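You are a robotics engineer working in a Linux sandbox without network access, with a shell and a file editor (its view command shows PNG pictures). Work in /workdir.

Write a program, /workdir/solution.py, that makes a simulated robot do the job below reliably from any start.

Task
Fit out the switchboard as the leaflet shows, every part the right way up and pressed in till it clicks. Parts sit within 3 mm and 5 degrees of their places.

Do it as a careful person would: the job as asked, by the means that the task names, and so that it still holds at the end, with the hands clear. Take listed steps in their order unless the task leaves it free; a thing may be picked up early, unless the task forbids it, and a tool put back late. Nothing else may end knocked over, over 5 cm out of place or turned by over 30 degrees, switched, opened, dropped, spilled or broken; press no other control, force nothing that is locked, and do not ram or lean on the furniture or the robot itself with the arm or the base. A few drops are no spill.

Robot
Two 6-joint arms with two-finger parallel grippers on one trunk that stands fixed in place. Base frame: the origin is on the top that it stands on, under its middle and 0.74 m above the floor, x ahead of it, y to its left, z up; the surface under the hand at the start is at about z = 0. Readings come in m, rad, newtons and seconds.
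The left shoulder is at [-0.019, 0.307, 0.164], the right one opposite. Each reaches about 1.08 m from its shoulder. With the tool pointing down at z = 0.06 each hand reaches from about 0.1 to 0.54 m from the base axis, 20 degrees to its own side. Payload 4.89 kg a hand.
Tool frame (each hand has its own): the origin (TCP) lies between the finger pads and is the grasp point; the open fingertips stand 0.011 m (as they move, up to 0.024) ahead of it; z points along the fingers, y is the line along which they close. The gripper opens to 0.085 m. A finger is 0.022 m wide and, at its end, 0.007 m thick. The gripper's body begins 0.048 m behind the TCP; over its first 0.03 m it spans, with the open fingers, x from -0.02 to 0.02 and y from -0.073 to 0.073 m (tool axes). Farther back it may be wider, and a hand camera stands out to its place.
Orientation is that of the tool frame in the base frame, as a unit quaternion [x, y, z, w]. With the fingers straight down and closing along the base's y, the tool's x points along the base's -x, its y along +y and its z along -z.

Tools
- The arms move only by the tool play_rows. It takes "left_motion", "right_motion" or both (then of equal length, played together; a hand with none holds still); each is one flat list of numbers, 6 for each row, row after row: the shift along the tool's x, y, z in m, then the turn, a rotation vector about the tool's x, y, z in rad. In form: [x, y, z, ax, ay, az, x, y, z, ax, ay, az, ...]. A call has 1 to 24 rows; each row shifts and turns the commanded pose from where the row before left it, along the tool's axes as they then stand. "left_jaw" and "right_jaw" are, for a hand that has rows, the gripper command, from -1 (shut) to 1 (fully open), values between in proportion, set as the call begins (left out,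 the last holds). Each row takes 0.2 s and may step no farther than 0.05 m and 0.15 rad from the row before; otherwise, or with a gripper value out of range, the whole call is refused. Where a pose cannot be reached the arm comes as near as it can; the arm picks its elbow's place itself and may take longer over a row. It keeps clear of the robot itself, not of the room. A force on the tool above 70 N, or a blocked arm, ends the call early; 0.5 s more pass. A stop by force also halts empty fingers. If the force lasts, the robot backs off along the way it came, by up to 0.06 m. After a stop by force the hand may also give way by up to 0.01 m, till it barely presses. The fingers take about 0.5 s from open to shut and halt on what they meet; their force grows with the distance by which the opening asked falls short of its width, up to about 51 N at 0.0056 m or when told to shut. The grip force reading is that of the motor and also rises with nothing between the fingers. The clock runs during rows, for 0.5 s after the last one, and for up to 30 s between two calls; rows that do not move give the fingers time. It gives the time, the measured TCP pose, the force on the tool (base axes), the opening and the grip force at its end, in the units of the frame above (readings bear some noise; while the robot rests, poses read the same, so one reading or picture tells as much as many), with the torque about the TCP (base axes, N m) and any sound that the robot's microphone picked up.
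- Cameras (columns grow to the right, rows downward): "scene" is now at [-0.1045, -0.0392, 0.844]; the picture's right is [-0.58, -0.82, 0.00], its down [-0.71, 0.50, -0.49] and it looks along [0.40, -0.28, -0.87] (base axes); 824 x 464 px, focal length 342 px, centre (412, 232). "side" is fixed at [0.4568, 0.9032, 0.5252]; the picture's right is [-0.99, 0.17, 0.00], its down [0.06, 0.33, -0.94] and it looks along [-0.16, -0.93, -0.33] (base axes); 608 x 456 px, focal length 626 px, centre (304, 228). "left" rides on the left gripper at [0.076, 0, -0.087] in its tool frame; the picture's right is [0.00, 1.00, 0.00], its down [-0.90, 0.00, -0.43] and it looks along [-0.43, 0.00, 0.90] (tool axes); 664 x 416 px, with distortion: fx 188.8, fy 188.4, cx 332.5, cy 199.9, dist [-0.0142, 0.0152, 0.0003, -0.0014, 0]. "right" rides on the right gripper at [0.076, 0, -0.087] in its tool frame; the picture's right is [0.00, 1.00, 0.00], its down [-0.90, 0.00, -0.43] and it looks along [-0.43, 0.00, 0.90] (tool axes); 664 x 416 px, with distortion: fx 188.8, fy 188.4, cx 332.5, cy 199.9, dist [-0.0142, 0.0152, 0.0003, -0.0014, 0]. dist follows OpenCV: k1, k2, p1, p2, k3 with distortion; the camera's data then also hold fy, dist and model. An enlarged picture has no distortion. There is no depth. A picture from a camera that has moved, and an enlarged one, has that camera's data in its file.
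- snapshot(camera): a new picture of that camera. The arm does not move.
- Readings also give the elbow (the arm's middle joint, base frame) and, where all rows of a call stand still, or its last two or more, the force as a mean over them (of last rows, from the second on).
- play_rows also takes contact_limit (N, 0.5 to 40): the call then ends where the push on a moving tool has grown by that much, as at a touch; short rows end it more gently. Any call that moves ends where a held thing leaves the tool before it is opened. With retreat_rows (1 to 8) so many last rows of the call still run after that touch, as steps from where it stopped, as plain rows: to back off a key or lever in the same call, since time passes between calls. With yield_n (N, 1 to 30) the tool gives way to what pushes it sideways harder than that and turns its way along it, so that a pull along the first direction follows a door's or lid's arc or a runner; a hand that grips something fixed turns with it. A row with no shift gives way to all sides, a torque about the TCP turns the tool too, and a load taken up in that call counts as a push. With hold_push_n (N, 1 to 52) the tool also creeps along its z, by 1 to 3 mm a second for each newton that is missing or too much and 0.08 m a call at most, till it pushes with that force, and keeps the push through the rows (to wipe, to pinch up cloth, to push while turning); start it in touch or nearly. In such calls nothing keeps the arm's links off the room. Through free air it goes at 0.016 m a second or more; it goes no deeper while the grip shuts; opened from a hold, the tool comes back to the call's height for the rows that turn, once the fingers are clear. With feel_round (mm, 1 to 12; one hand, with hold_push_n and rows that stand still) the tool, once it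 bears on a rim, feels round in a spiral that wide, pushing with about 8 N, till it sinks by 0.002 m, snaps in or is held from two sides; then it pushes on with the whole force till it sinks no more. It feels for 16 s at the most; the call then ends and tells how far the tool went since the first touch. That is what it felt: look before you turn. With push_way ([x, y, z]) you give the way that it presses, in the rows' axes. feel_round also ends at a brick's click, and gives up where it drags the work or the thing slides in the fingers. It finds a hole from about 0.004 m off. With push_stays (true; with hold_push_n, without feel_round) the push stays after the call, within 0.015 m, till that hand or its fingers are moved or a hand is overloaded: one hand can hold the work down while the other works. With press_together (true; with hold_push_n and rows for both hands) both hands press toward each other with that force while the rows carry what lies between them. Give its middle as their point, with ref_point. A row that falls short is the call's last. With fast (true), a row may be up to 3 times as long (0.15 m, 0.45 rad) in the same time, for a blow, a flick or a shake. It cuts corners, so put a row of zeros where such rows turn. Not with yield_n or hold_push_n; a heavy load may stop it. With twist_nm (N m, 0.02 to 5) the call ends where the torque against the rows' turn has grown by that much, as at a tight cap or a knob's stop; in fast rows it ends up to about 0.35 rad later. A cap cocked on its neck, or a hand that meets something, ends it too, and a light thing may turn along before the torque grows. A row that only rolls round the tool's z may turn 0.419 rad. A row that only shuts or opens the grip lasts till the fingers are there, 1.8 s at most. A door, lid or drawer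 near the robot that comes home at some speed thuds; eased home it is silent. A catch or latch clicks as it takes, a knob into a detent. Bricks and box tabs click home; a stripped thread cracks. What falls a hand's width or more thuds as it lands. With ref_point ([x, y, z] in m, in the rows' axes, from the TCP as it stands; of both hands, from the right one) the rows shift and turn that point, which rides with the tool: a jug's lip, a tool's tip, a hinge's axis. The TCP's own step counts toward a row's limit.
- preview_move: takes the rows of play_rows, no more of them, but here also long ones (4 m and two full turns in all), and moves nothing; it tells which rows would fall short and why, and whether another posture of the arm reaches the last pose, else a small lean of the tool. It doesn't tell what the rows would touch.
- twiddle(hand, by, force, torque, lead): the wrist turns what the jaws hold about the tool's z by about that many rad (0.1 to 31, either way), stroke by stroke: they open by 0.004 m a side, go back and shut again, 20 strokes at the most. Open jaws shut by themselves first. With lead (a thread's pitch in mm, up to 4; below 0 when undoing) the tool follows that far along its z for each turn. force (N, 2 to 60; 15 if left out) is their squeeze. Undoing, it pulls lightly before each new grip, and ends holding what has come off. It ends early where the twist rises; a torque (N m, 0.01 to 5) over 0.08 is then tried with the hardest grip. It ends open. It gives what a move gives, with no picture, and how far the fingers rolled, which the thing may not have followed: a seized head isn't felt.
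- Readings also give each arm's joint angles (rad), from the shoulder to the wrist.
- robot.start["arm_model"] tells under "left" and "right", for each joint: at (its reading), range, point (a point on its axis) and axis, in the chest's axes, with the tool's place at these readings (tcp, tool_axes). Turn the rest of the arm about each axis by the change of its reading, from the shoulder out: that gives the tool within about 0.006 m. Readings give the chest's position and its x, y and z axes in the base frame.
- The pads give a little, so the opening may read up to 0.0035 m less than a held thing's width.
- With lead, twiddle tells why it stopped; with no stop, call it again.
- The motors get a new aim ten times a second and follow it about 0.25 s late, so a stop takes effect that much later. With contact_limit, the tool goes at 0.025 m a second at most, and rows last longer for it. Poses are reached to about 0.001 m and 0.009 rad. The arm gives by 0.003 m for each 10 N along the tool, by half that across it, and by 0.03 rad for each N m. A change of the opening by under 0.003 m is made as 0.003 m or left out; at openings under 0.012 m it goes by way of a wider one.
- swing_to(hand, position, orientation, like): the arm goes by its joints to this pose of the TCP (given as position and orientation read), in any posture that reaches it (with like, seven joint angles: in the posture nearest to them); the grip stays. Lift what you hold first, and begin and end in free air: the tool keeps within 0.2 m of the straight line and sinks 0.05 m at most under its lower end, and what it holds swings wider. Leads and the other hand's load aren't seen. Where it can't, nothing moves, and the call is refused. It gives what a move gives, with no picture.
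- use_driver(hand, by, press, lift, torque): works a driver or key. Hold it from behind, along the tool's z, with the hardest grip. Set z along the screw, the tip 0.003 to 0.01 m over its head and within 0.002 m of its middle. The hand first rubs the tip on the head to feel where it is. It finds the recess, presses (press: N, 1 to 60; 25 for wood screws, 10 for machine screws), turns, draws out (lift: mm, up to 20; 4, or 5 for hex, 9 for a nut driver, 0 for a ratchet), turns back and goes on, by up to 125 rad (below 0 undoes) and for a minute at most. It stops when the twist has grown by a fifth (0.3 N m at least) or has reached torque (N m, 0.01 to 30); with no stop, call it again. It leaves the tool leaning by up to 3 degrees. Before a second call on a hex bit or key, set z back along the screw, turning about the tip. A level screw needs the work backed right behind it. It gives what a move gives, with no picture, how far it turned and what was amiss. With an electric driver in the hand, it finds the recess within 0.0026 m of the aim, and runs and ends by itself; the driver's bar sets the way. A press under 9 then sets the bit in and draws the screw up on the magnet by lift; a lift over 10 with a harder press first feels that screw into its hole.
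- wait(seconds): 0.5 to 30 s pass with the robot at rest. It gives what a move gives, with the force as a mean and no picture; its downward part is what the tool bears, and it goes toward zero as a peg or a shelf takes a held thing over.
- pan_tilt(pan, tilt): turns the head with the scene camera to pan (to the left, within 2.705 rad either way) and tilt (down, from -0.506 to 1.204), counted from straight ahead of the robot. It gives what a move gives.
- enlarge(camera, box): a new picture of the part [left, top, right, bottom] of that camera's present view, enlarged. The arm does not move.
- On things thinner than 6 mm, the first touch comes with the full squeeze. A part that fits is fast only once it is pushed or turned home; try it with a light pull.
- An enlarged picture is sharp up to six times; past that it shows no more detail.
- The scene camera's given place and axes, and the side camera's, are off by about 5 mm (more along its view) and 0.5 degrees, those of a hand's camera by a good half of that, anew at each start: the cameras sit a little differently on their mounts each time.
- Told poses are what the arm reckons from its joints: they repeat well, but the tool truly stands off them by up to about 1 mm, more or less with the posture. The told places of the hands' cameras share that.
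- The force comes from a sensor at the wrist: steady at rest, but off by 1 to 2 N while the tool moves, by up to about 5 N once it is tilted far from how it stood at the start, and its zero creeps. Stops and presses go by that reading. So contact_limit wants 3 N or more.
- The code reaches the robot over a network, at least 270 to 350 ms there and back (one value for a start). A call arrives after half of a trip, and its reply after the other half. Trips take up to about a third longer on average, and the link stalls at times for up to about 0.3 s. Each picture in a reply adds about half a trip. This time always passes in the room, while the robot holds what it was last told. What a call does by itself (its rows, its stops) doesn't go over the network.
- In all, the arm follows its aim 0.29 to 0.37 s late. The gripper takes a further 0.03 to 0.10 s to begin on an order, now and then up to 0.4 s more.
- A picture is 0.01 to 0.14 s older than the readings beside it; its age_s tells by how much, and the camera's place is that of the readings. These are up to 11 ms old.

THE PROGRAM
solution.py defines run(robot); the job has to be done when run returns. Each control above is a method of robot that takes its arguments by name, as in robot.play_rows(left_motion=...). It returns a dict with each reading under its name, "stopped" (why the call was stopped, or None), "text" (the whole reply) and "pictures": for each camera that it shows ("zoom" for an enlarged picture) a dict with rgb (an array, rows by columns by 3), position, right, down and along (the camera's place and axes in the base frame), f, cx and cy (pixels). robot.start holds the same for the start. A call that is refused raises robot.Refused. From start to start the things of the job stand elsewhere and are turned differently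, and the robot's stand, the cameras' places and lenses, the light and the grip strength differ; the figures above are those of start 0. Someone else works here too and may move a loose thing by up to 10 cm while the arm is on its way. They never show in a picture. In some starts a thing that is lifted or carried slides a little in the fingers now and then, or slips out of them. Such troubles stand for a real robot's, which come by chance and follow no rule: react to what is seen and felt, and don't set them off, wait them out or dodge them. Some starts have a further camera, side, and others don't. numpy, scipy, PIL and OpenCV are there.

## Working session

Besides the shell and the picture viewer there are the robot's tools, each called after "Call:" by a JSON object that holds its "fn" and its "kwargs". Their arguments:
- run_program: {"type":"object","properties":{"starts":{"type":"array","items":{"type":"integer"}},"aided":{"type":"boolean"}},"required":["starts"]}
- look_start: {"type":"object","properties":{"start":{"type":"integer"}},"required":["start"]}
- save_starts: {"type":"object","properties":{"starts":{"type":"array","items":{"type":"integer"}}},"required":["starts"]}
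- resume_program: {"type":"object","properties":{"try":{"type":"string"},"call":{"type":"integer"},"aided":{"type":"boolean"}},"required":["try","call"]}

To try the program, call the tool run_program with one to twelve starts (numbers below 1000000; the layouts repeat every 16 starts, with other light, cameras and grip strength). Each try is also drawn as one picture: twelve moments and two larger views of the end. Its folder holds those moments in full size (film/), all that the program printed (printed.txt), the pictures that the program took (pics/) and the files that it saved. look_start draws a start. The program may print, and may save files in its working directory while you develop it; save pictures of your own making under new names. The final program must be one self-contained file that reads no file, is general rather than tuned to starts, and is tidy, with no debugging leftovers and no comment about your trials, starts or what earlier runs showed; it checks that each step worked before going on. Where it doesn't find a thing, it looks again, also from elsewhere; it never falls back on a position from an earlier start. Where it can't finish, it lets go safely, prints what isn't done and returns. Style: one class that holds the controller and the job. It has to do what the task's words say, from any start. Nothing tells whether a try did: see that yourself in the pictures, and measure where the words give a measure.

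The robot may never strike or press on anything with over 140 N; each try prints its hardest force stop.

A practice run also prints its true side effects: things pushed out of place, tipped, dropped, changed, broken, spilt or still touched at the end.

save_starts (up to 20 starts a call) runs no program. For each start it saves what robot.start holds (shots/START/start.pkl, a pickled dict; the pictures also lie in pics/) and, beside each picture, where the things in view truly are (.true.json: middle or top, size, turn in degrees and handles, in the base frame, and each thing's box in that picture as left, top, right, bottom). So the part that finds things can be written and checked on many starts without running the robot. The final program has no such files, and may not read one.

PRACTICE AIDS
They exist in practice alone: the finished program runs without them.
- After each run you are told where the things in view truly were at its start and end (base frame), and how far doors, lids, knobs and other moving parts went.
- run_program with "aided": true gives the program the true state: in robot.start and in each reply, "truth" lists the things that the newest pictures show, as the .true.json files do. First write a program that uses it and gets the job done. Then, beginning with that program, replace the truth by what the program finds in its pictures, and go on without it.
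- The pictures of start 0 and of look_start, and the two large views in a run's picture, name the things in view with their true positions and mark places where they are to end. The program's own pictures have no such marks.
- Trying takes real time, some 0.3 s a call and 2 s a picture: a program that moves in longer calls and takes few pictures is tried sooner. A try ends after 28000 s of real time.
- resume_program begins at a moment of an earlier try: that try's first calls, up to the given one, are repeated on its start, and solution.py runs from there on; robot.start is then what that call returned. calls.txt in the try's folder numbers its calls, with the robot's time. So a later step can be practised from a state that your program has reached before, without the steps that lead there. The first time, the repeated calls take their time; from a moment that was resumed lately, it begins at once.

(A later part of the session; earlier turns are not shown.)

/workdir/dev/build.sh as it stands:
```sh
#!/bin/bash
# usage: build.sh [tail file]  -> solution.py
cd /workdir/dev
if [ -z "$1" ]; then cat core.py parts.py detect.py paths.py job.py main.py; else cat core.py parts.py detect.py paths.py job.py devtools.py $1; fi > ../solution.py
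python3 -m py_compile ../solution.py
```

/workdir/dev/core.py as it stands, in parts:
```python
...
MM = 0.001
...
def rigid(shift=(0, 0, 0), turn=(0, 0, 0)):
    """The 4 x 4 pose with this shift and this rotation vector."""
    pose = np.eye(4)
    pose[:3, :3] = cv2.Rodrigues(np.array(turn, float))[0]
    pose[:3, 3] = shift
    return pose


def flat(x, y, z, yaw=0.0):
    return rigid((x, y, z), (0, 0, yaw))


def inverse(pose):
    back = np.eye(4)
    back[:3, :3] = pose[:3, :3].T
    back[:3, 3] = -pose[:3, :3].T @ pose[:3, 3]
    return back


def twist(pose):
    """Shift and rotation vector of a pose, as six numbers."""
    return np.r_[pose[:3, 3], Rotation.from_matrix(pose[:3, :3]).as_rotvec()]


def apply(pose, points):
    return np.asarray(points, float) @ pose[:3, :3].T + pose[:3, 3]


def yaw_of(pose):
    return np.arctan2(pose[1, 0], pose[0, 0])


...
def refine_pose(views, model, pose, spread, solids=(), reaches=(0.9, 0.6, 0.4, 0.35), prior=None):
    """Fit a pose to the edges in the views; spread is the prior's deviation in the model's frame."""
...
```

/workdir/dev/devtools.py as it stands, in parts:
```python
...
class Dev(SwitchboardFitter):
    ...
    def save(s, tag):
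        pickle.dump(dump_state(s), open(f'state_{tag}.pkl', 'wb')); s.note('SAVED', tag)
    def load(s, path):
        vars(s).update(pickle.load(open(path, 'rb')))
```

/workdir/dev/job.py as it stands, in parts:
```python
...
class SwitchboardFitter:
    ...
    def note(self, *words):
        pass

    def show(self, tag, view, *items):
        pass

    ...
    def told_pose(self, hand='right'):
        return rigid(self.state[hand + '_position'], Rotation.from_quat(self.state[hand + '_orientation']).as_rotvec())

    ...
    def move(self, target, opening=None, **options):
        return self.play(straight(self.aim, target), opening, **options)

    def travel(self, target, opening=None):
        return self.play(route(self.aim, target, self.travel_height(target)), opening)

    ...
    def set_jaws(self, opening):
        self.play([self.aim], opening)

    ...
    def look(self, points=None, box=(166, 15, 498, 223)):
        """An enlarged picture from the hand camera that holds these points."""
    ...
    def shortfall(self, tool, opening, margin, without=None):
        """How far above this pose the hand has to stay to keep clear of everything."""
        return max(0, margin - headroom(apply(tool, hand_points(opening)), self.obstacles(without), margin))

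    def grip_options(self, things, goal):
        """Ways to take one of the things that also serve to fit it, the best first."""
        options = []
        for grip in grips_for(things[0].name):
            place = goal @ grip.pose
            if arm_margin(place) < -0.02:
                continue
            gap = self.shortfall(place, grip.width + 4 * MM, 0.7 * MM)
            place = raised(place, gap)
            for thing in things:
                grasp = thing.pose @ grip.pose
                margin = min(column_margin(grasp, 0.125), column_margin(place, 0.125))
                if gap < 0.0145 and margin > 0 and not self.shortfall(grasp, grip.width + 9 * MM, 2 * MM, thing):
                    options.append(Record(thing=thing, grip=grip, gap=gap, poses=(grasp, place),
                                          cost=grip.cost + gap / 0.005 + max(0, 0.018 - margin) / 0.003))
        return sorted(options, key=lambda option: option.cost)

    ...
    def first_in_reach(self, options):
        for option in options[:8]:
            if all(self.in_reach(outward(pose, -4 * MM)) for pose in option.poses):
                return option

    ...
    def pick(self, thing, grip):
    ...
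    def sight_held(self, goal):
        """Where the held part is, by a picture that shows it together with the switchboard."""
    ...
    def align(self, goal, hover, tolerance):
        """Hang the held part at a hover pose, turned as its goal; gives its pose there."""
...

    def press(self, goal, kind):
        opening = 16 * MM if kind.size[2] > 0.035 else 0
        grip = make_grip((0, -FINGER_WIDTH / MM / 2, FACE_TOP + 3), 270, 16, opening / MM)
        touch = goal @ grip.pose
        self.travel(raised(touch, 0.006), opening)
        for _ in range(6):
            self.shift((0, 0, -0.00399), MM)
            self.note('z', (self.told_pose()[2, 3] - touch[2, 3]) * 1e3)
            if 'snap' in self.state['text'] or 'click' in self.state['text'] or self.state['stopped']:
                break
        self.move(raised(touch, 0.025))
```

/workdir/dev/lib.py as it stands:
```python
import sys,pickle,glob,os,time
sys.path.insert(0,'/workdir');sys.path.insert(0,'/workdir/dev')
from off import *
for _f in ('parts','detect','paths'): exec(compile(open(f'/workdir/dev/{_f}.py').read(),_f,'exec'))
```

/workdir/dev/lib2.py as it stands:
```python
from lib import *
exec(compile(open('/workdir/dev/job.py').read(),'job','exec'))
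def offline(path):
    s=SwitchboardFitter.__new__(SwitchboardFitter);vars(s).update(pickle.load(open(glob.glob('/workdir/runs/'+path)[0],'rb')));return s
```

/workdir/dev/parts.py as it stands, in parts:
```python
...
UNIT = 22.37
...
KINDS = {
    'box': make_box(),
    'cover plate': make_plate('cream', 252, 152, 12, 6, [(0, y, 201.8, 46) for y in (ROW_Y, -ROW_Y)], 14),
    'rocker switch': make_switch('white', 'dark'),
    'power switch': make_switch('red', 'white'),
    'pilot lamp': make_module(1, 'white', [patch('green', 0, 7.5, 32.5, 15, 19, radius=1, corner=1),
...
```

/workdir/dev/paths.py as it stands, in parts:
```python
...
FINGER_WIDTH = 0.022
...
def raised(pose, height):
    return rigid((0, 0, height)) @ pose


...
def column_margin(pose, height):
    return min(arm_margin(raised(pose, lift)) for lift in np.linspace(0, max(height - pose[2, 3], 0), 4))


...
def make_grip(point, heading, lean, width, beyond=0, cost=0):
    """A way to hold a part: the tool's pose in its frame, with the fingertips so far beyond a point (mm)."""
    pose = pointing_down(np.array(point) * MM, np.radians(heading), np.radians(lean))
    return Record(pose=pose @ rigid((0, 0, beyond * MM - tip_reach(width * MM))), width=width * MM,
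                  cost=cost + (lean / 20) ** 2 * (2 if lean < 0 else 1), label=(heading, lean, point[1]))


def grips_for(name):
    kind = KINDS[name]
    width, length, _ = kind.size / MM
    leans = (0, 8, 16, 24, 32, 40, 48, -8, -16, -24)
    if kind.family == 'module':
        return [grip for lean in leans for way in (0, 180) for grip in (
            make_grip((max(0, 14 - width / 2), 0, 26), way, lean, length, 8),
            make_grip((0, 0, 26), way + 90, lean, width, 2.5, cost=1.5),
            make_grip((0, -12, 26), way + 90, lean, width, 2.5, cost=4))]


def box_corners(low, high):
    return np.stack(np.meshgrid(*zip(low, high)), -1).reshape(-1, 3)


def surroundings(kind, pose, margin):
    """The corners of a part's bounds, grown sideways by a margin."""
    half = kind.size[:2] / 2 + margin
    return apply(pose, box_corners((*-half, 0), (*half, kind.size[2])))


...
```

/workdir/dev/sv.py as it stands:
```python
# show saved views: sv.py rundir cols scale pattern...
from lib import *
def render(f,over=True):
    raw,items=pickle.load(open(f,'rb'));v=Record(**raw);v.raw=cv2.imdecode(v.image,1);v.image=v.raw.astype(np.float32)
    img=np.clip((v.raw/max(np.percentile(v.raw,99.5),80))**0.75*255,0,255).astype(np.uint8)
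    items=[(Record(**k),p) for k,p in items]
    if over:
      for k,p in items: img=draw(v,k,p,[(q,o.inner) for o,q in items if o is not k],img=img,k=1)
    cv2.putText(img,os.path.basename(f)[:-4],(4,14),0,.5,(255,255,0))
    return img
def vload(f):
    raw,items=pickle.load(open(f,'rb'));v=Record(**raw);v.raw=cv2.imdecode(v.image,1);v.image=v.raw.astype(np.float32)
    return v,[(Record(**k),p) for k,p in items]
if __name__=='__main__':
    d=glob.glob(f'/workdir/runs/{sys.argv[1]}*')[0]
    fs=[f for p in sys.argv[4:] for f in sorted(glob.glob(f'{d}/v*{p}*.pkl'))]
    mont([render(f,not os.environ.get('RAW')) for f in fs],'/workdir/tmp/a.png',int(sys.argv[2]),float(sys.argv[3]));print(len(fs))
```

Call:
{"fn": "resume_program", "kwargs": {"try": "019_start2", "call": 116}}

```text
start 2: the program ran to its end; ended at 620 s after 261 calls; force stops 0; side effects: none; picture: runs/020_start2/film.png
truly, at the start (base frame, m): grid frame middle [0.359, -0.117, 0.007], turned -82.0 degrees; pilot lamp module middle [0.089, -0.541, 0.016], turned -80.0 degrees; rocker switch module middle [0.2, -0.177, 0.017], turned -95.0 degrees; rocker switch module middle [0.15, -0.672, 0.017], turned -97.0 degrees; rocker switch module middle [0.225, -0.137, 0.017], turned -87.0 degrees; bell push module middle [0.142, -0.089, 0.017], turned -127.0 degrees; fan regulator module middle [0.165, 0.07, 0.02], turned -115.0 degrees; dimmer module middle [0.296, 0.058, 0.02], turned -104.0 degrees; power switch module middle [0.162, -0.745, 0.017], turned -63.0 degrees; socket module middle [0.172, -0.898, 0.015], turned -66.0 degrees; rocker switch module middle [0.212, -0.608, 0.017], turned -53.0 degrees; rocker switch module middle [0.208, -0.055, 0.017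], turned -58.0 degrees; charging port module middle [0.137, -0.23, 0.015], turned -66.0 degrees; power switch module middle [0.214, -0.686, 0.017], turned -85.0 degrees; socket module middle [0.295, -0.876, 0.015], turned -105.0 degrees; cover plate middle [0.37, -0.667, 0.006], turned -82.0 degrees
truly, at the end (base frame, m): grid frame middle [0.273, -0.4, 0.051], turned -90.0 degrees; pilot lamp module middle [0.303, -0.311, 0.052], turned -90.0 degrees; rocker switch module middle [0.303, -0.378, 0.053], turned -89.0 degrees; rocker switch module middle [0.243, -0.378, 0.053], turned -90.0 degrees; rocker switch module middle [0.303, -0.355, 0.053], turned -90.0 degrees; bell push module middle [0.303, -0.4, 0.053], turned -90.0 degrees; fan regulator module middle [0.303, -0.434, 0.056], turned -90.0 degrees; dimmer module middle [0.303, -0.478, 0.056], turned -90.0 degrees; power switch module middle [0.243, -0.311, 0.053], turned -90.0 degrees; socket module middle [0.243, -0.344, 0.051], turned -90.0 degrees; rocker switch module middle [0.243, -0.4, 0.053], turned -90.0 degrees; rocker switch module middle [0.303, -0.333, 0.053], turned -90.0 degrees; charging port module middle [0.243, -0.422, 0.051], turned -90.0 degrees; power switch module middle [0.243, -0.445, 0.053], turned -90.0 degrees; socket module middle [0.243, -0.478, 0.051], turned -90.0 degrees; cover plate middle [0.37, -0.667, 0.006], turned -82.0 degrees
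```

```bash
cd /workdir; cat runs/020*/log.txt | sed 's/miss \[[^]]*\]//' | grep -E '==|held|at \[|loose|heard|stopped|short|inserted' | cut -c1-130
```

```text
[118 187] == rocker switch (0, 0, 0) 4.25 0.85
[125 200] held [-0.46  0.08  0.    1.54  2.63 -0.8 ] 0.88 143 0.84
[127 203] held [-0.07  0.14  0.04  2.8  -7.48 -0.13] 0.87 143 0.89
[127 203] at [ -0.32   0.5   36.07  -1.54 -10.35   5.6 ]
[129 209] inserted 0.004250209603119989
[132 211] loose [-0.1   0.3   1.47  1.73  9.37  8.48] 0.89
[136 221] play 4 {}  F [-10.5, -1.3, 26.8] open 0.0 heard: snap
[139 223] == rocker switch (0, 0, 0) 4.25 0.85
[146 234] held [ 0.03  0.07 -0.59  0.88  2.7  -2.12] 0.89 143 0.9
[148 238] held [ 0.5   0.14 -0.56  2.5  -9.96 -0.96] 0.86 143 0.86
[148 238] at [ -0.13   1.4   37.06  -6.25 -12.89   5.9 ]
[150 244] inserted 0.004249506851809144
[153 246] loose [-0.18  0.08  1.62  3.09  6.88 13.13] 0.89
[157 256] play 4 {}  F [-7.6, -0.4, 26.7] open 0.0 heard: snap
[160 258] == bell push (0, 0, 0) 4.25 0.85
[167 268] held [-0.51  0.03 -0.57 -1.57 -1.99 -1.18] 0.92 112 0.77
[169 272] held [  0.09   0.06  -0.34  -0.88 -15.35   1.4 ] 0.87 112 0.76
[169 272] at [ -0.5    0.77  36.49  -2.68 -14.25   5.99]
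[171 278] inserted 0.004252346043407164
[174 281] loose [-0.01  0.11  1.28 -1.01 -1.58  7.49] 0.78
[178 291] play 4 {}  F [-5.4, 1.2, 30.0] open 0.0 heard: snap
[181 292] == fan regulator (0, 0, 0) 4.25 0.85
[188 304] held [ 0.57  0.08 -0.18 -1.   -5.38  0.38] 0.92 161 0.61
[190 308] held [ 0.83 -0.07  0.12 -7.87 -5.64  4.18] 0.86 162 0.72
[190 308] at [-0.12  0.4  36.25 -6.86 -1.11  7.08]
[192 315] inserted 0.004248889066435758
[195 317] loose [ 0.11  0.37  1.45  3.98 -6.21  5.71] 0.89
[199 327] play 4 {}  F [-7.0, 2.7, 20.5] open 0.0163 heard: snap
[202 328] == dimmer (0, 0, 0) 4.25 0.85
[209 340] held [-0.73  0.05 -0.61 -2.14 -0.75  2.76] 0.85 160 0.7
[211 344] held [-0.58  0.12 -0.57 -1.23 -1.85  2.36] 0.8 160 0.75
[211 344] at [-0.83  0.7  36.08  1.2  -1.45  5.75]
[213 350] inserted 0.004249574022373977
[216 353] loose [-0.54  0.26  1.    2.27 15.13  4.7 ] 0.85
[220 363] play 4 {}  F [-6.5, 3.4, 19.7] open 0.0167 heard: snap
[223 364] == power switch (0, 8, 0) 5.71 1.3
[231 380] held [-0.29  0.16 -0.64  4.86  7.69  1.96] 0.88 147 0.89
[234 392] held [-0.25  0.21 -0.94  6.24  4.    1.38] 0.87 147 0.84
[234 392] at [-0.39 -0.91 37.7  -0.08  1.92 -0.27]
[236 398] inserted 0.005701801297666273
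[239 401] loose [-0.04 -0.04  1.44  1.09  2.36 -3.36] 0.94
[243 410] play 4 {}  F [-9.6, -0.2, 29.7] open 0.0 heard: snap
[246 412] == white socket (0, 16, 0) 7.0 2.04
[254 428] held [-0.51  0.1   0.79  0.44 -1.12  5.28] 0.97 131 0.85
[257 440] held [-0.45  0.15  0.73  1.21 -2.29  4.52] 0.96 131 0.81
[257 440] at [-0.6  -1.79 37.98 -1.45  4.99 -1.61]
[259 446] inserted 0.007016548942771067
[262 448] loose [ 0.28 -0.22  2.03 -1.57  4.15  8.81] 1.0
[266 458] play 4 {}  F [-6.9, 1.3, 24.1] open 0.0 heard: snap
[269 459] == rocker switch (270, 16, 0) 9.93 4.13
[276 470] held [ 0.06  0.19 -0.84  9.48  0.92 -0.63] 0.95 104 0.7
[278 474] held [ 0.1  -0.02 -1.26 -0.54  1.23 -0.3 ] 0.97 104 0.69
[278 474] at [ -0.15  -1.16  36.74 -12.44   3.74   1.16]
[280 479] inserted 0.009915670421500718
[283 482] loose [ 0.29  0.5   1.46 14.83 -1.15 -2.63] 0.94
[288 491] play 4 {}  F [-11.3, 2.4, 39.8] open 0.0 heard: snap
[291 492] == rocker switch (270, 24, 0) 13.45 7.96
[298 502] held [ 0.07  0.35 -0.19 17.51  0.18  0.27] 0.99 82 0.77
[300 506] held [ 0.21  2.28 -4.01 97.42 -3.03  4.37] 0.93 101 0.71
[300 506] at [-0.09  0.48 33.33 80.65 -0.89  6.01]
[302 508] held [ 0.15  2.37 -4.24 97.82 -2.34  2.35] 0.94 101 0.71
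[302 508] at [-0.29  0.99 36.89  0.59  1.75  0.56]
[304 513] inserted 0.013449549623731544
[307 515] loose [ 0.4   0.25  1.38 12.81 -7.78  1.28] 0.92
[312 524] play 4 {}  F [-12.0, 5.3, 39.1] open 0.0 heard: snap
[315 526] == charging port (270, 24, 0) 13.45 5.63
[322 535] held [ 0.06  0.36 -0.13  3.19  0.74 -2.03] 0.81 58 0.35
[324 539] held [ 0.09  0.58 -0.49  6.39  0.7  -0.61] 0.81 58 0.65
[324 539] at [-0.29  0.76 36.08 -3.39  0.    1.67]
[326 544] inserted 0.013391421944077005
[329 547] loose [-0.48  0.37  2.13 -7.18  0.48 -0.18] 0.75
[334 556] play 4 {}  F [-9.4, 4.1, 33.0] open 0.0 heard: snap
[337 558] == power switch (270, 16, 0) 9.93 4.13
[344 568] held [ 0.05 -0.02  0.02  3.85  1.56 -2.46] 0.99 104 0.64
[346 571] held [ 0.04 -0.14  0.22  1.45  2.41 -3.65] 0.97 104 0.65
[346 571] at [-0.19 -1.13 37.84 -5.9   2.85 -1.15]
[348 577] inserted 0.00990912095646948
[351 579] loose [-0.13 -0.12  2.51 19.95  2.4   1.46] 0.97
[355 586] play 4 {}  F [-8.0, 4.0, 26.6] open 0.0 heard: snap
[358 588] == grey socket (270, 8, 0) 9.88 4.2
[365 599] held [ 0.07  0.26 -0.82  2.92  1.31 -0.45] 0.87 136 0.88
[367 603] held [ 0.05  0.27 -0.91  2.31  1.94  0.16] 0.88 136 0.81
[367 603] at [-0.36 -0.95 37.07 -4.7   4.48 -1.46]
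[369 609] inserted 0.009869411441446888
[372 611] loose [ 0.08  0.09  1.76  8.66 -1.71  1.21] 0.86
[376 619] play 4 {}  F [-5.5, 3.4, 23.0] open 0.0 heard: snap
```

```bash
cd /workdir/dev
grep SAVED ../runs/020*/log.txt | tail -1
python3 - <<'EOF'
s=open('paths.py').read()
s=s.replace('''            make_grip((0, -12, 26), way + 90, lean, width, 2.5, cost=4))]
''','''            make_grip((0, -12, 26), way + 90, lean, width, 2.5, cost=4))]
    if name == 'grid frame':
        return [make_grip((0, 25, 12), way, lean, UNIT + 1.5, 8) for lean in (0, 8, -8) for way in (90, 270)]
    if name == 'cover plate':
        return [make_grip((UNIT, 0, 9), way, lean, 14, 5 - abs(lean) / 8) for lean in (0, 8, 16, -8) for way in (0, 180)]
    if kind.family == 'knob':
        return [make_grip((0, 0, 8), way, lean, width, 4) for lean in (0, 8, 16) for way in range(0, 360, 45)]
    return [make_grip((0, 0, kind.marks[0].corners[0, 2] / MM - 10), way + turn, lean, span, 5)
            for lean in leans for way in (0, 180) for turn, span in ((0, length), (90, width))]
''')
open('paths.py','w').write(s)
s=open('job.py').read()
a=s.index("    def press(self")
s=s[:a]+'''    def press(self, point, opening=0.0):
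        """Press at a point with the edge of the fingertips, harder and harder, until something snaps."""
        grip = make_grip((0, 0, 0), 270, 16, opening / MM)
        touch = rigid(point - self.box[:3, 3]) @ self.box @ grip.pose @ rigid((FINGER_WIDTH / 2, 0, 0))
        self.travel(raised(touch, 0.003), opening)
        for _ in range(7):
            self.shift((0, 0, -0.00399), MM)
            self.note('z', (self.told_pose()[2, 3] - touch[2, 3]) * 1e3)
            if 'heard' in self.state['text'] or self.state['stopped'] or self.state['right_ft_force'][2] > 48:
                break
        self.move(raised(touch, 0.025))
'''
s=s.replace("if gap < 0.0145 and margin","if gap < 0.015 and margin")
open('job.py','w').write(s)
EOF
cat > e8.py <<'EOF'
def run(robot):
    s = Dev(robot); s.load('/workdir/runs/020_start2/state_m13.pkl')
    name = 'cover plate'; kind = KINDS[name]
    shift = np.array([0, 0, 52]) * MM; goal = s.box @ rigid(shift)
    things = [t for t in s.things if t.name == name]
    for t in things:
        if (t.pose[:3, 0] @ goal[:3, 0]) < 0: t.pose = t.pose @ flat(0, 0, 0, np.pi)
    os_ = s.grip_options(things, goal); s.note([(o.grip.label, round(o.gap * 1e3, 1), round(o.cost, 1)) for o in os_])
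    o = s.first_in_reach(os_)
    s.pick(o.thing, o.grip); s.save('held')
    hover = raised(goal, 0.029); pose = s.aim @ s.held.pose
    start = hover.copy(); start[1, 3] = pose[1, 3]
    s.shift((0, 0, hover[2, 3] - pose[2, 3]))
    s.move(start @ inverse(s.held.pose)); s.sight_held(start)
    s.move(hover @ inverse(s.held.pose), contact_limit=4)
    for _ in range(2):
        pose = s.align(goal, hover, (0.012, 0.008, 0.0025))
        if abs(twist(inverse(goal) @ pose)[5]) < 0.0025: break
    s.save('hover')
    gap = s.shortfall(goal @ inverse(s.held.pose), 0.018, 0.7 * MM); s.note('gap', gap)
    way = goal[:3, 3] - pose[:3, 3]
    s.shift(way * (1, 1, 0)); s.shift((0, 0, way[2] + gap), 2 * MM, contact_limit=5)
    s.sight_held(goal); s.save('low')
    s.set_jaws(0.018); s.held = None; s.shift((0, 0, 0.04))
    def free():
        view = s.look(surroundings(kind, goal, 15 * MM))
        fit = refine_pose([view], kind, goal, [2e-3] * 3 + [.03] * 3, reaches=(3, 2, 1.5, 1, .7, .5)); s.show('loose', view, (kind, fit.pose))
        s.note('loose', twist(inverse(goal) @ fit.pose) * 1e3, fit.support, [t for t in s.truth if 'cover' in t['name']])
        return fit.pose
    p = free(); s.save('free')
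    if p[2, 3] - goal[2, 3] < 0.004:
        s.press(apply(goal, (0, 0.0035, 0.0135))); s.shift((0, 0, 0.02), opening=0.06); free()
        s.fitted.append((name, shift)); s.save('cover')
EOF
./build.sh e8.py; cat > q1.py <<'EOF'
from lib2 import *
s=offline('020*/state_m13.pkl');goal=s.box@flat(0,0,.052);t=[t for t in s.things if t.name=='cover plate'];print(np.degrees(yaw_of(t[0].pose)))
print([(o.grip.label, round(o.gap * 1e3, 1), round(o.cost, 1)) for o in s.grip_options(t,goal)])
for g in grips_for('cover plate'):
    T=t[0].pose@g.pose;P=goal@g.pose
    print(g.label,np.array([column_margin(T,.125),column_margin(P,.125),s.shortfall(T,g.width+9*MM,2*MM,t[0]),s.shortfall(P,g.width+4*MM,.7*MM)])*1e3)
EOF
python3 q1.py
```

```text
[377 620] SAVED m13
-81.55628381141219
[((0, 8, 0), np.float64(11.1), np.float64(2.4)), ((180, -8, 0), np.float64(11.1), np.float64(2.5)), ((0, 16, 0), np.float64(11.5), np.float64(2.9)), ((0, 0, 0), np.float64(10.6), np.float64(4.4)), ((180, 0, 0), np.float64(10.6), np.float64(4.4)), ((180, 8, 0), np.float64(11.1), np.float64(8.1)), ((0, -8, 0), np.float64(11.1), np.float64(8.2))]
(0, 0, 0) [58.86 10.29  0.   10.63]
(180, 0, 0) [155.11  10.29   0.    10.63]
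(0, 8, 0) [65.79 11.93  0.   11.12]
(180, 8, 0) [187.74  -0.07   0.    11.12]
(0, 16, 0) [72.33  9.01  0.   11.54]
(180, 16, 0) [220.92  -5.7    0.    11.54]
(0, -8, 0) [51.71 -0.07  0.   11.12]
(180, -8, 0) [124.29  11.93   0.    11.12]
```

Call:
{"fn": "resume_program", "kwargs": {"try": "020_start2", "call": 377, "aided": true}}

```text
start 2: the program ran to its end; ended at 673 s after 33 calls; force stops 0; side effects: none; picture: runs/021_start2/film.png
truly, at the start (base frame, m): grid frame middle [0.359, -0.117, 0.007], turned -82.0 degrees; pilot lamp module middle [0.089, -0.541, 0.016], turned -80.0 degrees; rocker switch module middle [0.2, -0.177, 0.017], turned -95.0 degrees; rocker switch module middle [0.15, -0.672, 0.017], turned -97.0 degrees; rocker switch module middle [0.225, -0.137, 0.017], turned -87.0 degrees; bell push module middle [0.142, -0.089, 0.017], turned -127.0 degrees; fan regulator module middle [0.165, 0.07, 0.02], turned -115.0 degrees; dimmer module middle [0.296, 0.058, 0.02], turned -104.0 degrees; power switch module middle [0.162, -0.745, 0.017], turned -63.0 degrees; socket module middle [0.172, -0.898, 0.015], turned -66.0 degrees; rocker switch module middle [0.212, -0.608, 0.017], turned -53.0 degrees; rocker switch module middle [0.208, -0.055, 0.017], turned -58.0 degrees; charging port module middle [0.137, -0.23, 0.015], turned -66.0 degrees; power switch module middle [0.214, -0.686, 0.017], turned -85.0 degrees; socket module middle [0.295, -0.876, 0.015], turned -105.0 degrees; cover plate middle [0.37, -0.667, 0.006], turned -82.0 degrees
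truly, at the end (base frame, m): grid frame middle [0.273, -0.4, 0.051], turned -90.0 degrees; pilot lamp module middle [0.303, -0.311, 0.052], turned -90.0 degrees; rocker switch module middle [0.303, -0.378, 0.053], turned -89.0 degrees; rocker switch module middle [0.243, -0.378, 0.054], turned -89.0 degrees; rocker switch module middle [0.303, -0.355, 0.053], turned -90.0 degrees; bell push module middle [0.303, -0.4, 0.053], turned -90.0 degrees; fan regulator module middle [0.303, -0.434, 0.056], turned -90.0 degrees; dimmer module middle [0.303, -0.478, 0.056], turned -90.0 degrees; power switch module middle [0.243, -0.311, 0.053], turned -90.0 degrees; socket module middle [0.243, -0.344, 0.051], turned -90.0 degrees; rocker switch module middle [0.216, -0.613, 0.017], turned -66.0 degrees; rocker switch module middle [0.303, -0.333, 0.053], turned -90.0 degrees; charging port module middle [0.243, -0.422, 0.052], turned -89.0 degrees; power switch module middle [0.243, -0.445, 0.054], turned -90.0 degrees; socket module middle [0.291, -0.898, 0.015], turned -105.0 degrees; cover plate middle [0.273, -0.4, 0.058], turned -90.0 degrees
```

```bash
cd /workdir; cat runs/021*/log.txt | sed 's/miss \[[^]]*\]//' | cut -c1-220; python3 dev/sv.py 021 3 0.66 _
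```

```text
[377 618] [((0, 8, 0), np.float64(11.1), np.float64(2.4)), ((180, -8, 0), np.float64(11.1), np.float64(2.5)), ((0, 16, 0), np.float64(11.5), np.float64(2.9)), ((0, 0, 0), np.float64(10.6), np.float64(4.4)), ((180, 0, 0),
[378 618] preview every row is in reach
[379 618] preview every row is in reach
[380 623] play 14 {'right_jaw': -0.45882352941176474}  F [-0.5, -0.6, 0.4] open 0.0228 
[381 623] pick cover plate [ 1.01 -0.37 -0.25 -0.    0.    0.03] 0.84 0.9
[382 625] play 1 {}  F [0.7, -0.2, -0.1] open 0.0228 
[383 626] play 1 {'contact_limit': 8}  F [0.0, -0.7, -0.1] open 0.0228 
[384 628] play 1 {'right_jaw': -1.0}  F [-0.1, -0.5, 0.0] open 0.0131 
[385 629] play 2 {}  F [-0.2, -0.5, -0.9] open 0.0131 
[386 629] held [ 0.6   0.2   0.12 -2.12 -0.83 -0.21] 0.91 257 0.83
[386 629] SAVED held
[387 631] play 1 {}  F [0.7, -0.5, -0.9] open 0.0131 
[388 633] play 3 {}  F [-0.1, -0.3, -1.6] open 0.0131 
[389 633] held [ 0.61  0.24  0.19 -1.96 -0.23 -0.5 ] 0.97 256 0.78
[389 633] anchor [0. 0. 0.] 0.0 0
[389 633] at [ 0.4   0.2  -0.23  6.87  6.57  1.22]
[390 645] play 6 {'contact_limit': 4}  F [-0.6, -1.3, -1.3] open 0.0137 
[391 645] held [  0.79   0.58  -0.35  28.04 -23.68   4.3 ] 0.91 258 0.56
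[391 645] anchor [-0.43 -0.01 -0.21] 0.56 532
[391 645] at [  0.2   -0.67  28.36  36.16 -16.3    5.3 ]
[392 647] play 2 {}  F [-0.1, -1.1, -1.0] open 0.0137 
[393 647] held [  0.78   0.51  -0.3   29.28 -23.74   4.77] 0.92 258 0.58
[393 647] anchor [-0.47 -0.12 -0.25] 0.53 548
[393 647] at [-0.86  0.48 29.68 10.18  5.2  -3.28]
[394 649] play 2 {}  F [0.0, -0.8, -1.0] open 0.0137 
[395 649] held [  0.78   0.5   -0.3   29.15 -23.69   4.84] 0.93 258 0.58
[395 649] anchor [-0.59 -0.23 -0.06] 0.54 536
[395 649] at [ 0.64  0.46 29.16 10.11  3.97 -4.11]
[396 652] play 2 {}  F [0.0, -0.6, -0.7] open 0.0137 
[397 652] held [  0.77   0.48  -0.31  29.04 -23.83   4.96] 0.93 258 0.58
[397 652] anchor [-0.39 -0.22 -0.44] 0.54 543
[397 652] at [-0.52  0.37 28.91 10.05  2.59 -2.44]
[397 652] SAVED hover
[397 652] gap 0.011545367989316303
[398 654] play 1 {}  F [0.0, -0.7, -0.6] open 0.0137 
[399 656] play 9 {'contact_limit': 5}  F [-0.5, 0.0, -0.7] open 0.0137 
[400 656] held [  0.8    0.45  -0.27  29.2  -23.13   5.17] 0.91 259 0.52
[400 656] anchor [-0.28  0.09 -0.61] 0.57 470
[400 656] at [-0.37  0.63 11.07 10.77  3.33 -2.28]
[400 656] SAVED low
[401 658] play 1 {'right_jaw': -0.5764705882352942}  F [-0.2, -0.1, 0.1] open 0.0184 
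[402 660] play 1 {}  F [0.0, -0.5, -0.3] open 0.0184 
[403 660] loose [ 0.48 -0.24  1.76  3.08  4.82 -1.11] 0.79 [{'name': 'cover plate', 'centre': [0.273, -0.4, 0.059], 'size': [0.252, 0.152, 0.012], 'yaw': -90.0, 'tilt': 0, 'foot_top_z': [0.053, 0.065]}]
[403 660] SAVED free
[404 664] play 13 {'right_jaw': -1.0}  F [-0.5, -1.1, 0.4] open 0.0 
[405 666] play 4 {}  F [-0.4, -0.8, 2.2] open 0.0 
[405 666] z -0.67
[406 668] play 4 {}  F [-4.4, 1.0, 16.8] open 0.0 
[406 668] z -0.67
[407 669] play 4 {}  F [-8.3, 1.8, 27.0] open 0.0 heard: snap
[407 669] z -1.97
[408 670] play 1 {}  F [0.3, 0.7, 0.1] open 0.0 
[409 672] play 1 {'right_jaw': 0.4117647058823528}  F [0.1, -0.5, 0.1] open 0.06 
[410 672] loose [ 0.38 -0.04  0.47  0.7   3.39 -1.95] 0.71 [{'name': 'cover plate', 'centre': [0.273, -0.4, 0.058], 'size': [0.252, 0.152, 0.012], 'yaw': -90.0, 'tilt': 0, 'foot_top_z': [0.052, 0.064]}]
[410 672] SAVED cover
10
```

```bash
cd /workdir && ls -la . dev && wc -l dev/*.py && cat dev/build.sh
```

```text
.:
total 108
drwxr-xr-x  9 agent agent  4096 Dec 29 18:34 .
drwxr-xr-x 22 root  root   4096 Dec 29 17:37 ..
drwxr-xr-x  2 agent agent  4096 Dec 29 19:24 __pycache__
drwxr-xr-x  2 agent agent  4096 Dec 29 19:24 dev
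-rw-r--r--  1 agent agent   570 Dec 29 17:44 mont.py
drwxr-xr-x  2 agent agent  4096 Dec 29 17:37 pics
drwxr-xr-x 29 agent agent  4096 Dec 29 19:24 runs
drwxr-xr-x 18 agent agent  4096 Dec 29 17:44 shots
-rw-r--r--  1 agent agent 60244 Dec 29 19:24 solution.py
drwxr-xr-x  3 agent agent  4096 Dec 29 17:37 start0
drwxr-xr-x  2 agent agent  4096 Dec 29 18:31 tmp

dev:
total 252
drwxr-xr-x 2 agent agent  4096 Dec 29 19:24 .
drwxr-xr-x 9 agent agent  4096 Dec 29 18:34 ..
-rw-r--r-- 1 agent agent  2069 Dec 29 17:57 an1.py
-rwxr-xr-x 1 agent agent   276 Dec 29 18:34 build.sh
-rw-r--r-- 1 agent agent  1926 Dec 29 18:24 c1.py
-rw-r--r-- 1 agent agent 12692 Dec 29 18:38 core.py
-rw-r--r-- 1 agent agent  9612 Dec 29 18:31 detect.py
-rw-r--r-- 1 agent agent  1363 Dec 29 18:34 devtools.py
-rw-r--r-- 1 agent agent  1366 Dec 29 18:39 e1.py
-rw-r--r-- 1 agent agent  1306 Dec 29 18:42 e2.py
-rw-r--r-- 1 agent agent  1588 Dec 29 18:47 e3.py
-rw-r--r-- 1 agent agent   948 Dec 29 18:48 e4.py
-rw-r--r-- 1 agent agent   869 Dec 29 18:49 e5.py
-rw-r--r-- 1 agent agent   944 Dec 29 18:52 e6.py
-rw-r--r-- 1 agent agent   830 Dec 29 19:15 e7.py
-rw-r--r-- 1 agent agent  1880 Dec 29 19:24 e8.py
-rw-r--r-- 1 agent agent  1502 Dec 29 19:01 g1.py
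-rw-r--r-- 1 agent agent 14926 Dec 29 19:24 job.py
-rw-r--r-- 1 agent agent   742 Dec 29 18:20 kin.py
-rw-r--r-- 1 agent agent   213 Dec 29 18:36 lib.py
-rw-r--r-- 1 agent agent   236 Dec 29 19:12 lib2.py
-rw-r--r-- 1 agent agent  1905 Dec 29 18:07 m1.py
-rw-r--r-- 1 agent agent   763 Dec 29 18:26 m10.py
-rw-r--r-- 1 agent agent   668 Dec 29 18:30 m11.py
-rw-r--r-- 1 agent agent  1258 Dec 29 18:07 m2.py
-rw-r--r-- 1 agent agent   947 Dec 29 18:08 m3.py
-rw-r--r-- 1 agent agent   953 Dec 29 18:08 m4.py
-rw-r--r-- 1 agent agent  2981 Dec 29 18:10 m5.py
-rw-r--r-- 1 agent agent  2896 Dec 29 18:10 m6.py
-rw-r--r-- 1 agent agent  1195 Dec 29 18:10 m7.py
-rw-r--r-- 1 agent agent   990 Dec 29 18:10 m8.py
-rw-r--r-- 1 agent agent   595 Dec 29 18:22 m9.py
-rw-r--r-- 1 agent agent  5462 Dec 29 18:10 off.py
-rw-r--r-- 1 agent agent  1129 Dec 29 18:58 p1.py
-rw-r--r-- 1 agent agent  1714 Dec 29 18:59 p2.py
-rw-r--r-- 1 agent agent   895 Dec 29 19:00 p3.py
-rw-r--r-- 1 agent agent   983 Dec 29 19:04 p4.py
-rw-r--r-- 1 agent agent  8168 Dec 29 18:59 parts.py
-rw-r--r-- 1 agent agent 11603 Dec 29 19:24 paths.py
-rw-r--r-- 1 agent agent  1611 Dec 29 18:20 probe1.py
-rw-r--r-- 1 agent agent   483 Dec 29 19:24 q1.py
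-rw-r--r-- 1 agent agent  2163 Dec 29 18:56 r1.py
-rw-r--r-- 1 agent agent   661 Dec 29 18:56 r2.py
-rw-r--r-- 1 agent agent  1294 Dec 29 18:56 r3.py
-rw-r--r-- 1 agent agent  1351 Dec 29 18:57 r4.py
-rw-r--r-- 1 agent agent  1659 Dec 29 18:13 robot0.py
-rw-r--r-- 1 agent agent  1018 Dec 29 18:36 sv.py
-rw-r--r-- 1 agent agent  1045 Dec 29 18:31 t1.py
-rw-r--r-- 1 agent agent   818 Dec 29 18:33 t2.py
-rw-r--r-- 1 agent agent   559 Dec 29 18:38 t3.py
-rw-r--r-- 1 agent agent  3584 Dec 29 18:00 xlib.py
    29 dev/an1.py
    33 dev/c1.py
   268 dev/core.py
   186 dev/detect.py
    29 dev/devtools.py
    26 dev/e1.py
    23 dev/e2.py
    31 dev/e3.py
    15 dev/e4.py
    15 dev/e5.py
    16 dev/e6.py
    16 dev/e7.py
    33 dev/e8.py
    27 dev/g1.py
   281 dev/job.py
    13 dev/kin.py
     4 dev/lib.py
     4 dev/lib2.py
    29 dev/m1.py
    11 dev/m10.py
    11 dev/m11.py
    16 dev/m2.py
    11 dev/m3.py
    10 dev/m4.py
    39 dev/m5.py
    33 dev/m6.py
    12 dev/m7.py
    13 dev/m8.py
     6 dev/m9.py
    82 dev/off.py
    23 dev/p1.py
    29 dev/p2.py
    16 dev/p3.py
    17 dev/p4.py
   159 dev/parts.py
   235 dev/paths.py
    28 dev/probe1.py
     6 dev/q1.py
    35 dev/r1.py
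    11 dev/r2.py
    20 dev/r3.py
    18 dev/r4.py
    30 dev/robot0.py
    17 dev/sv.py
    15 dev/t1.py
    12 dev/t2.py
    10 dev/t3.py
    76 dev/xlib.py
  2079 total
#!/bin/bash
# usage: build.sh [tail file]  -> solution.py
cd /workdir/dev
if [ -z "$1" ]; then cat core.py parts.py detect.py paths.py job.py main.py; else cat core.py parts.py detect.py paths.py job.py devtools.py $1; fi > ../solution.py
python3 -m py_compile ../solution.py
```

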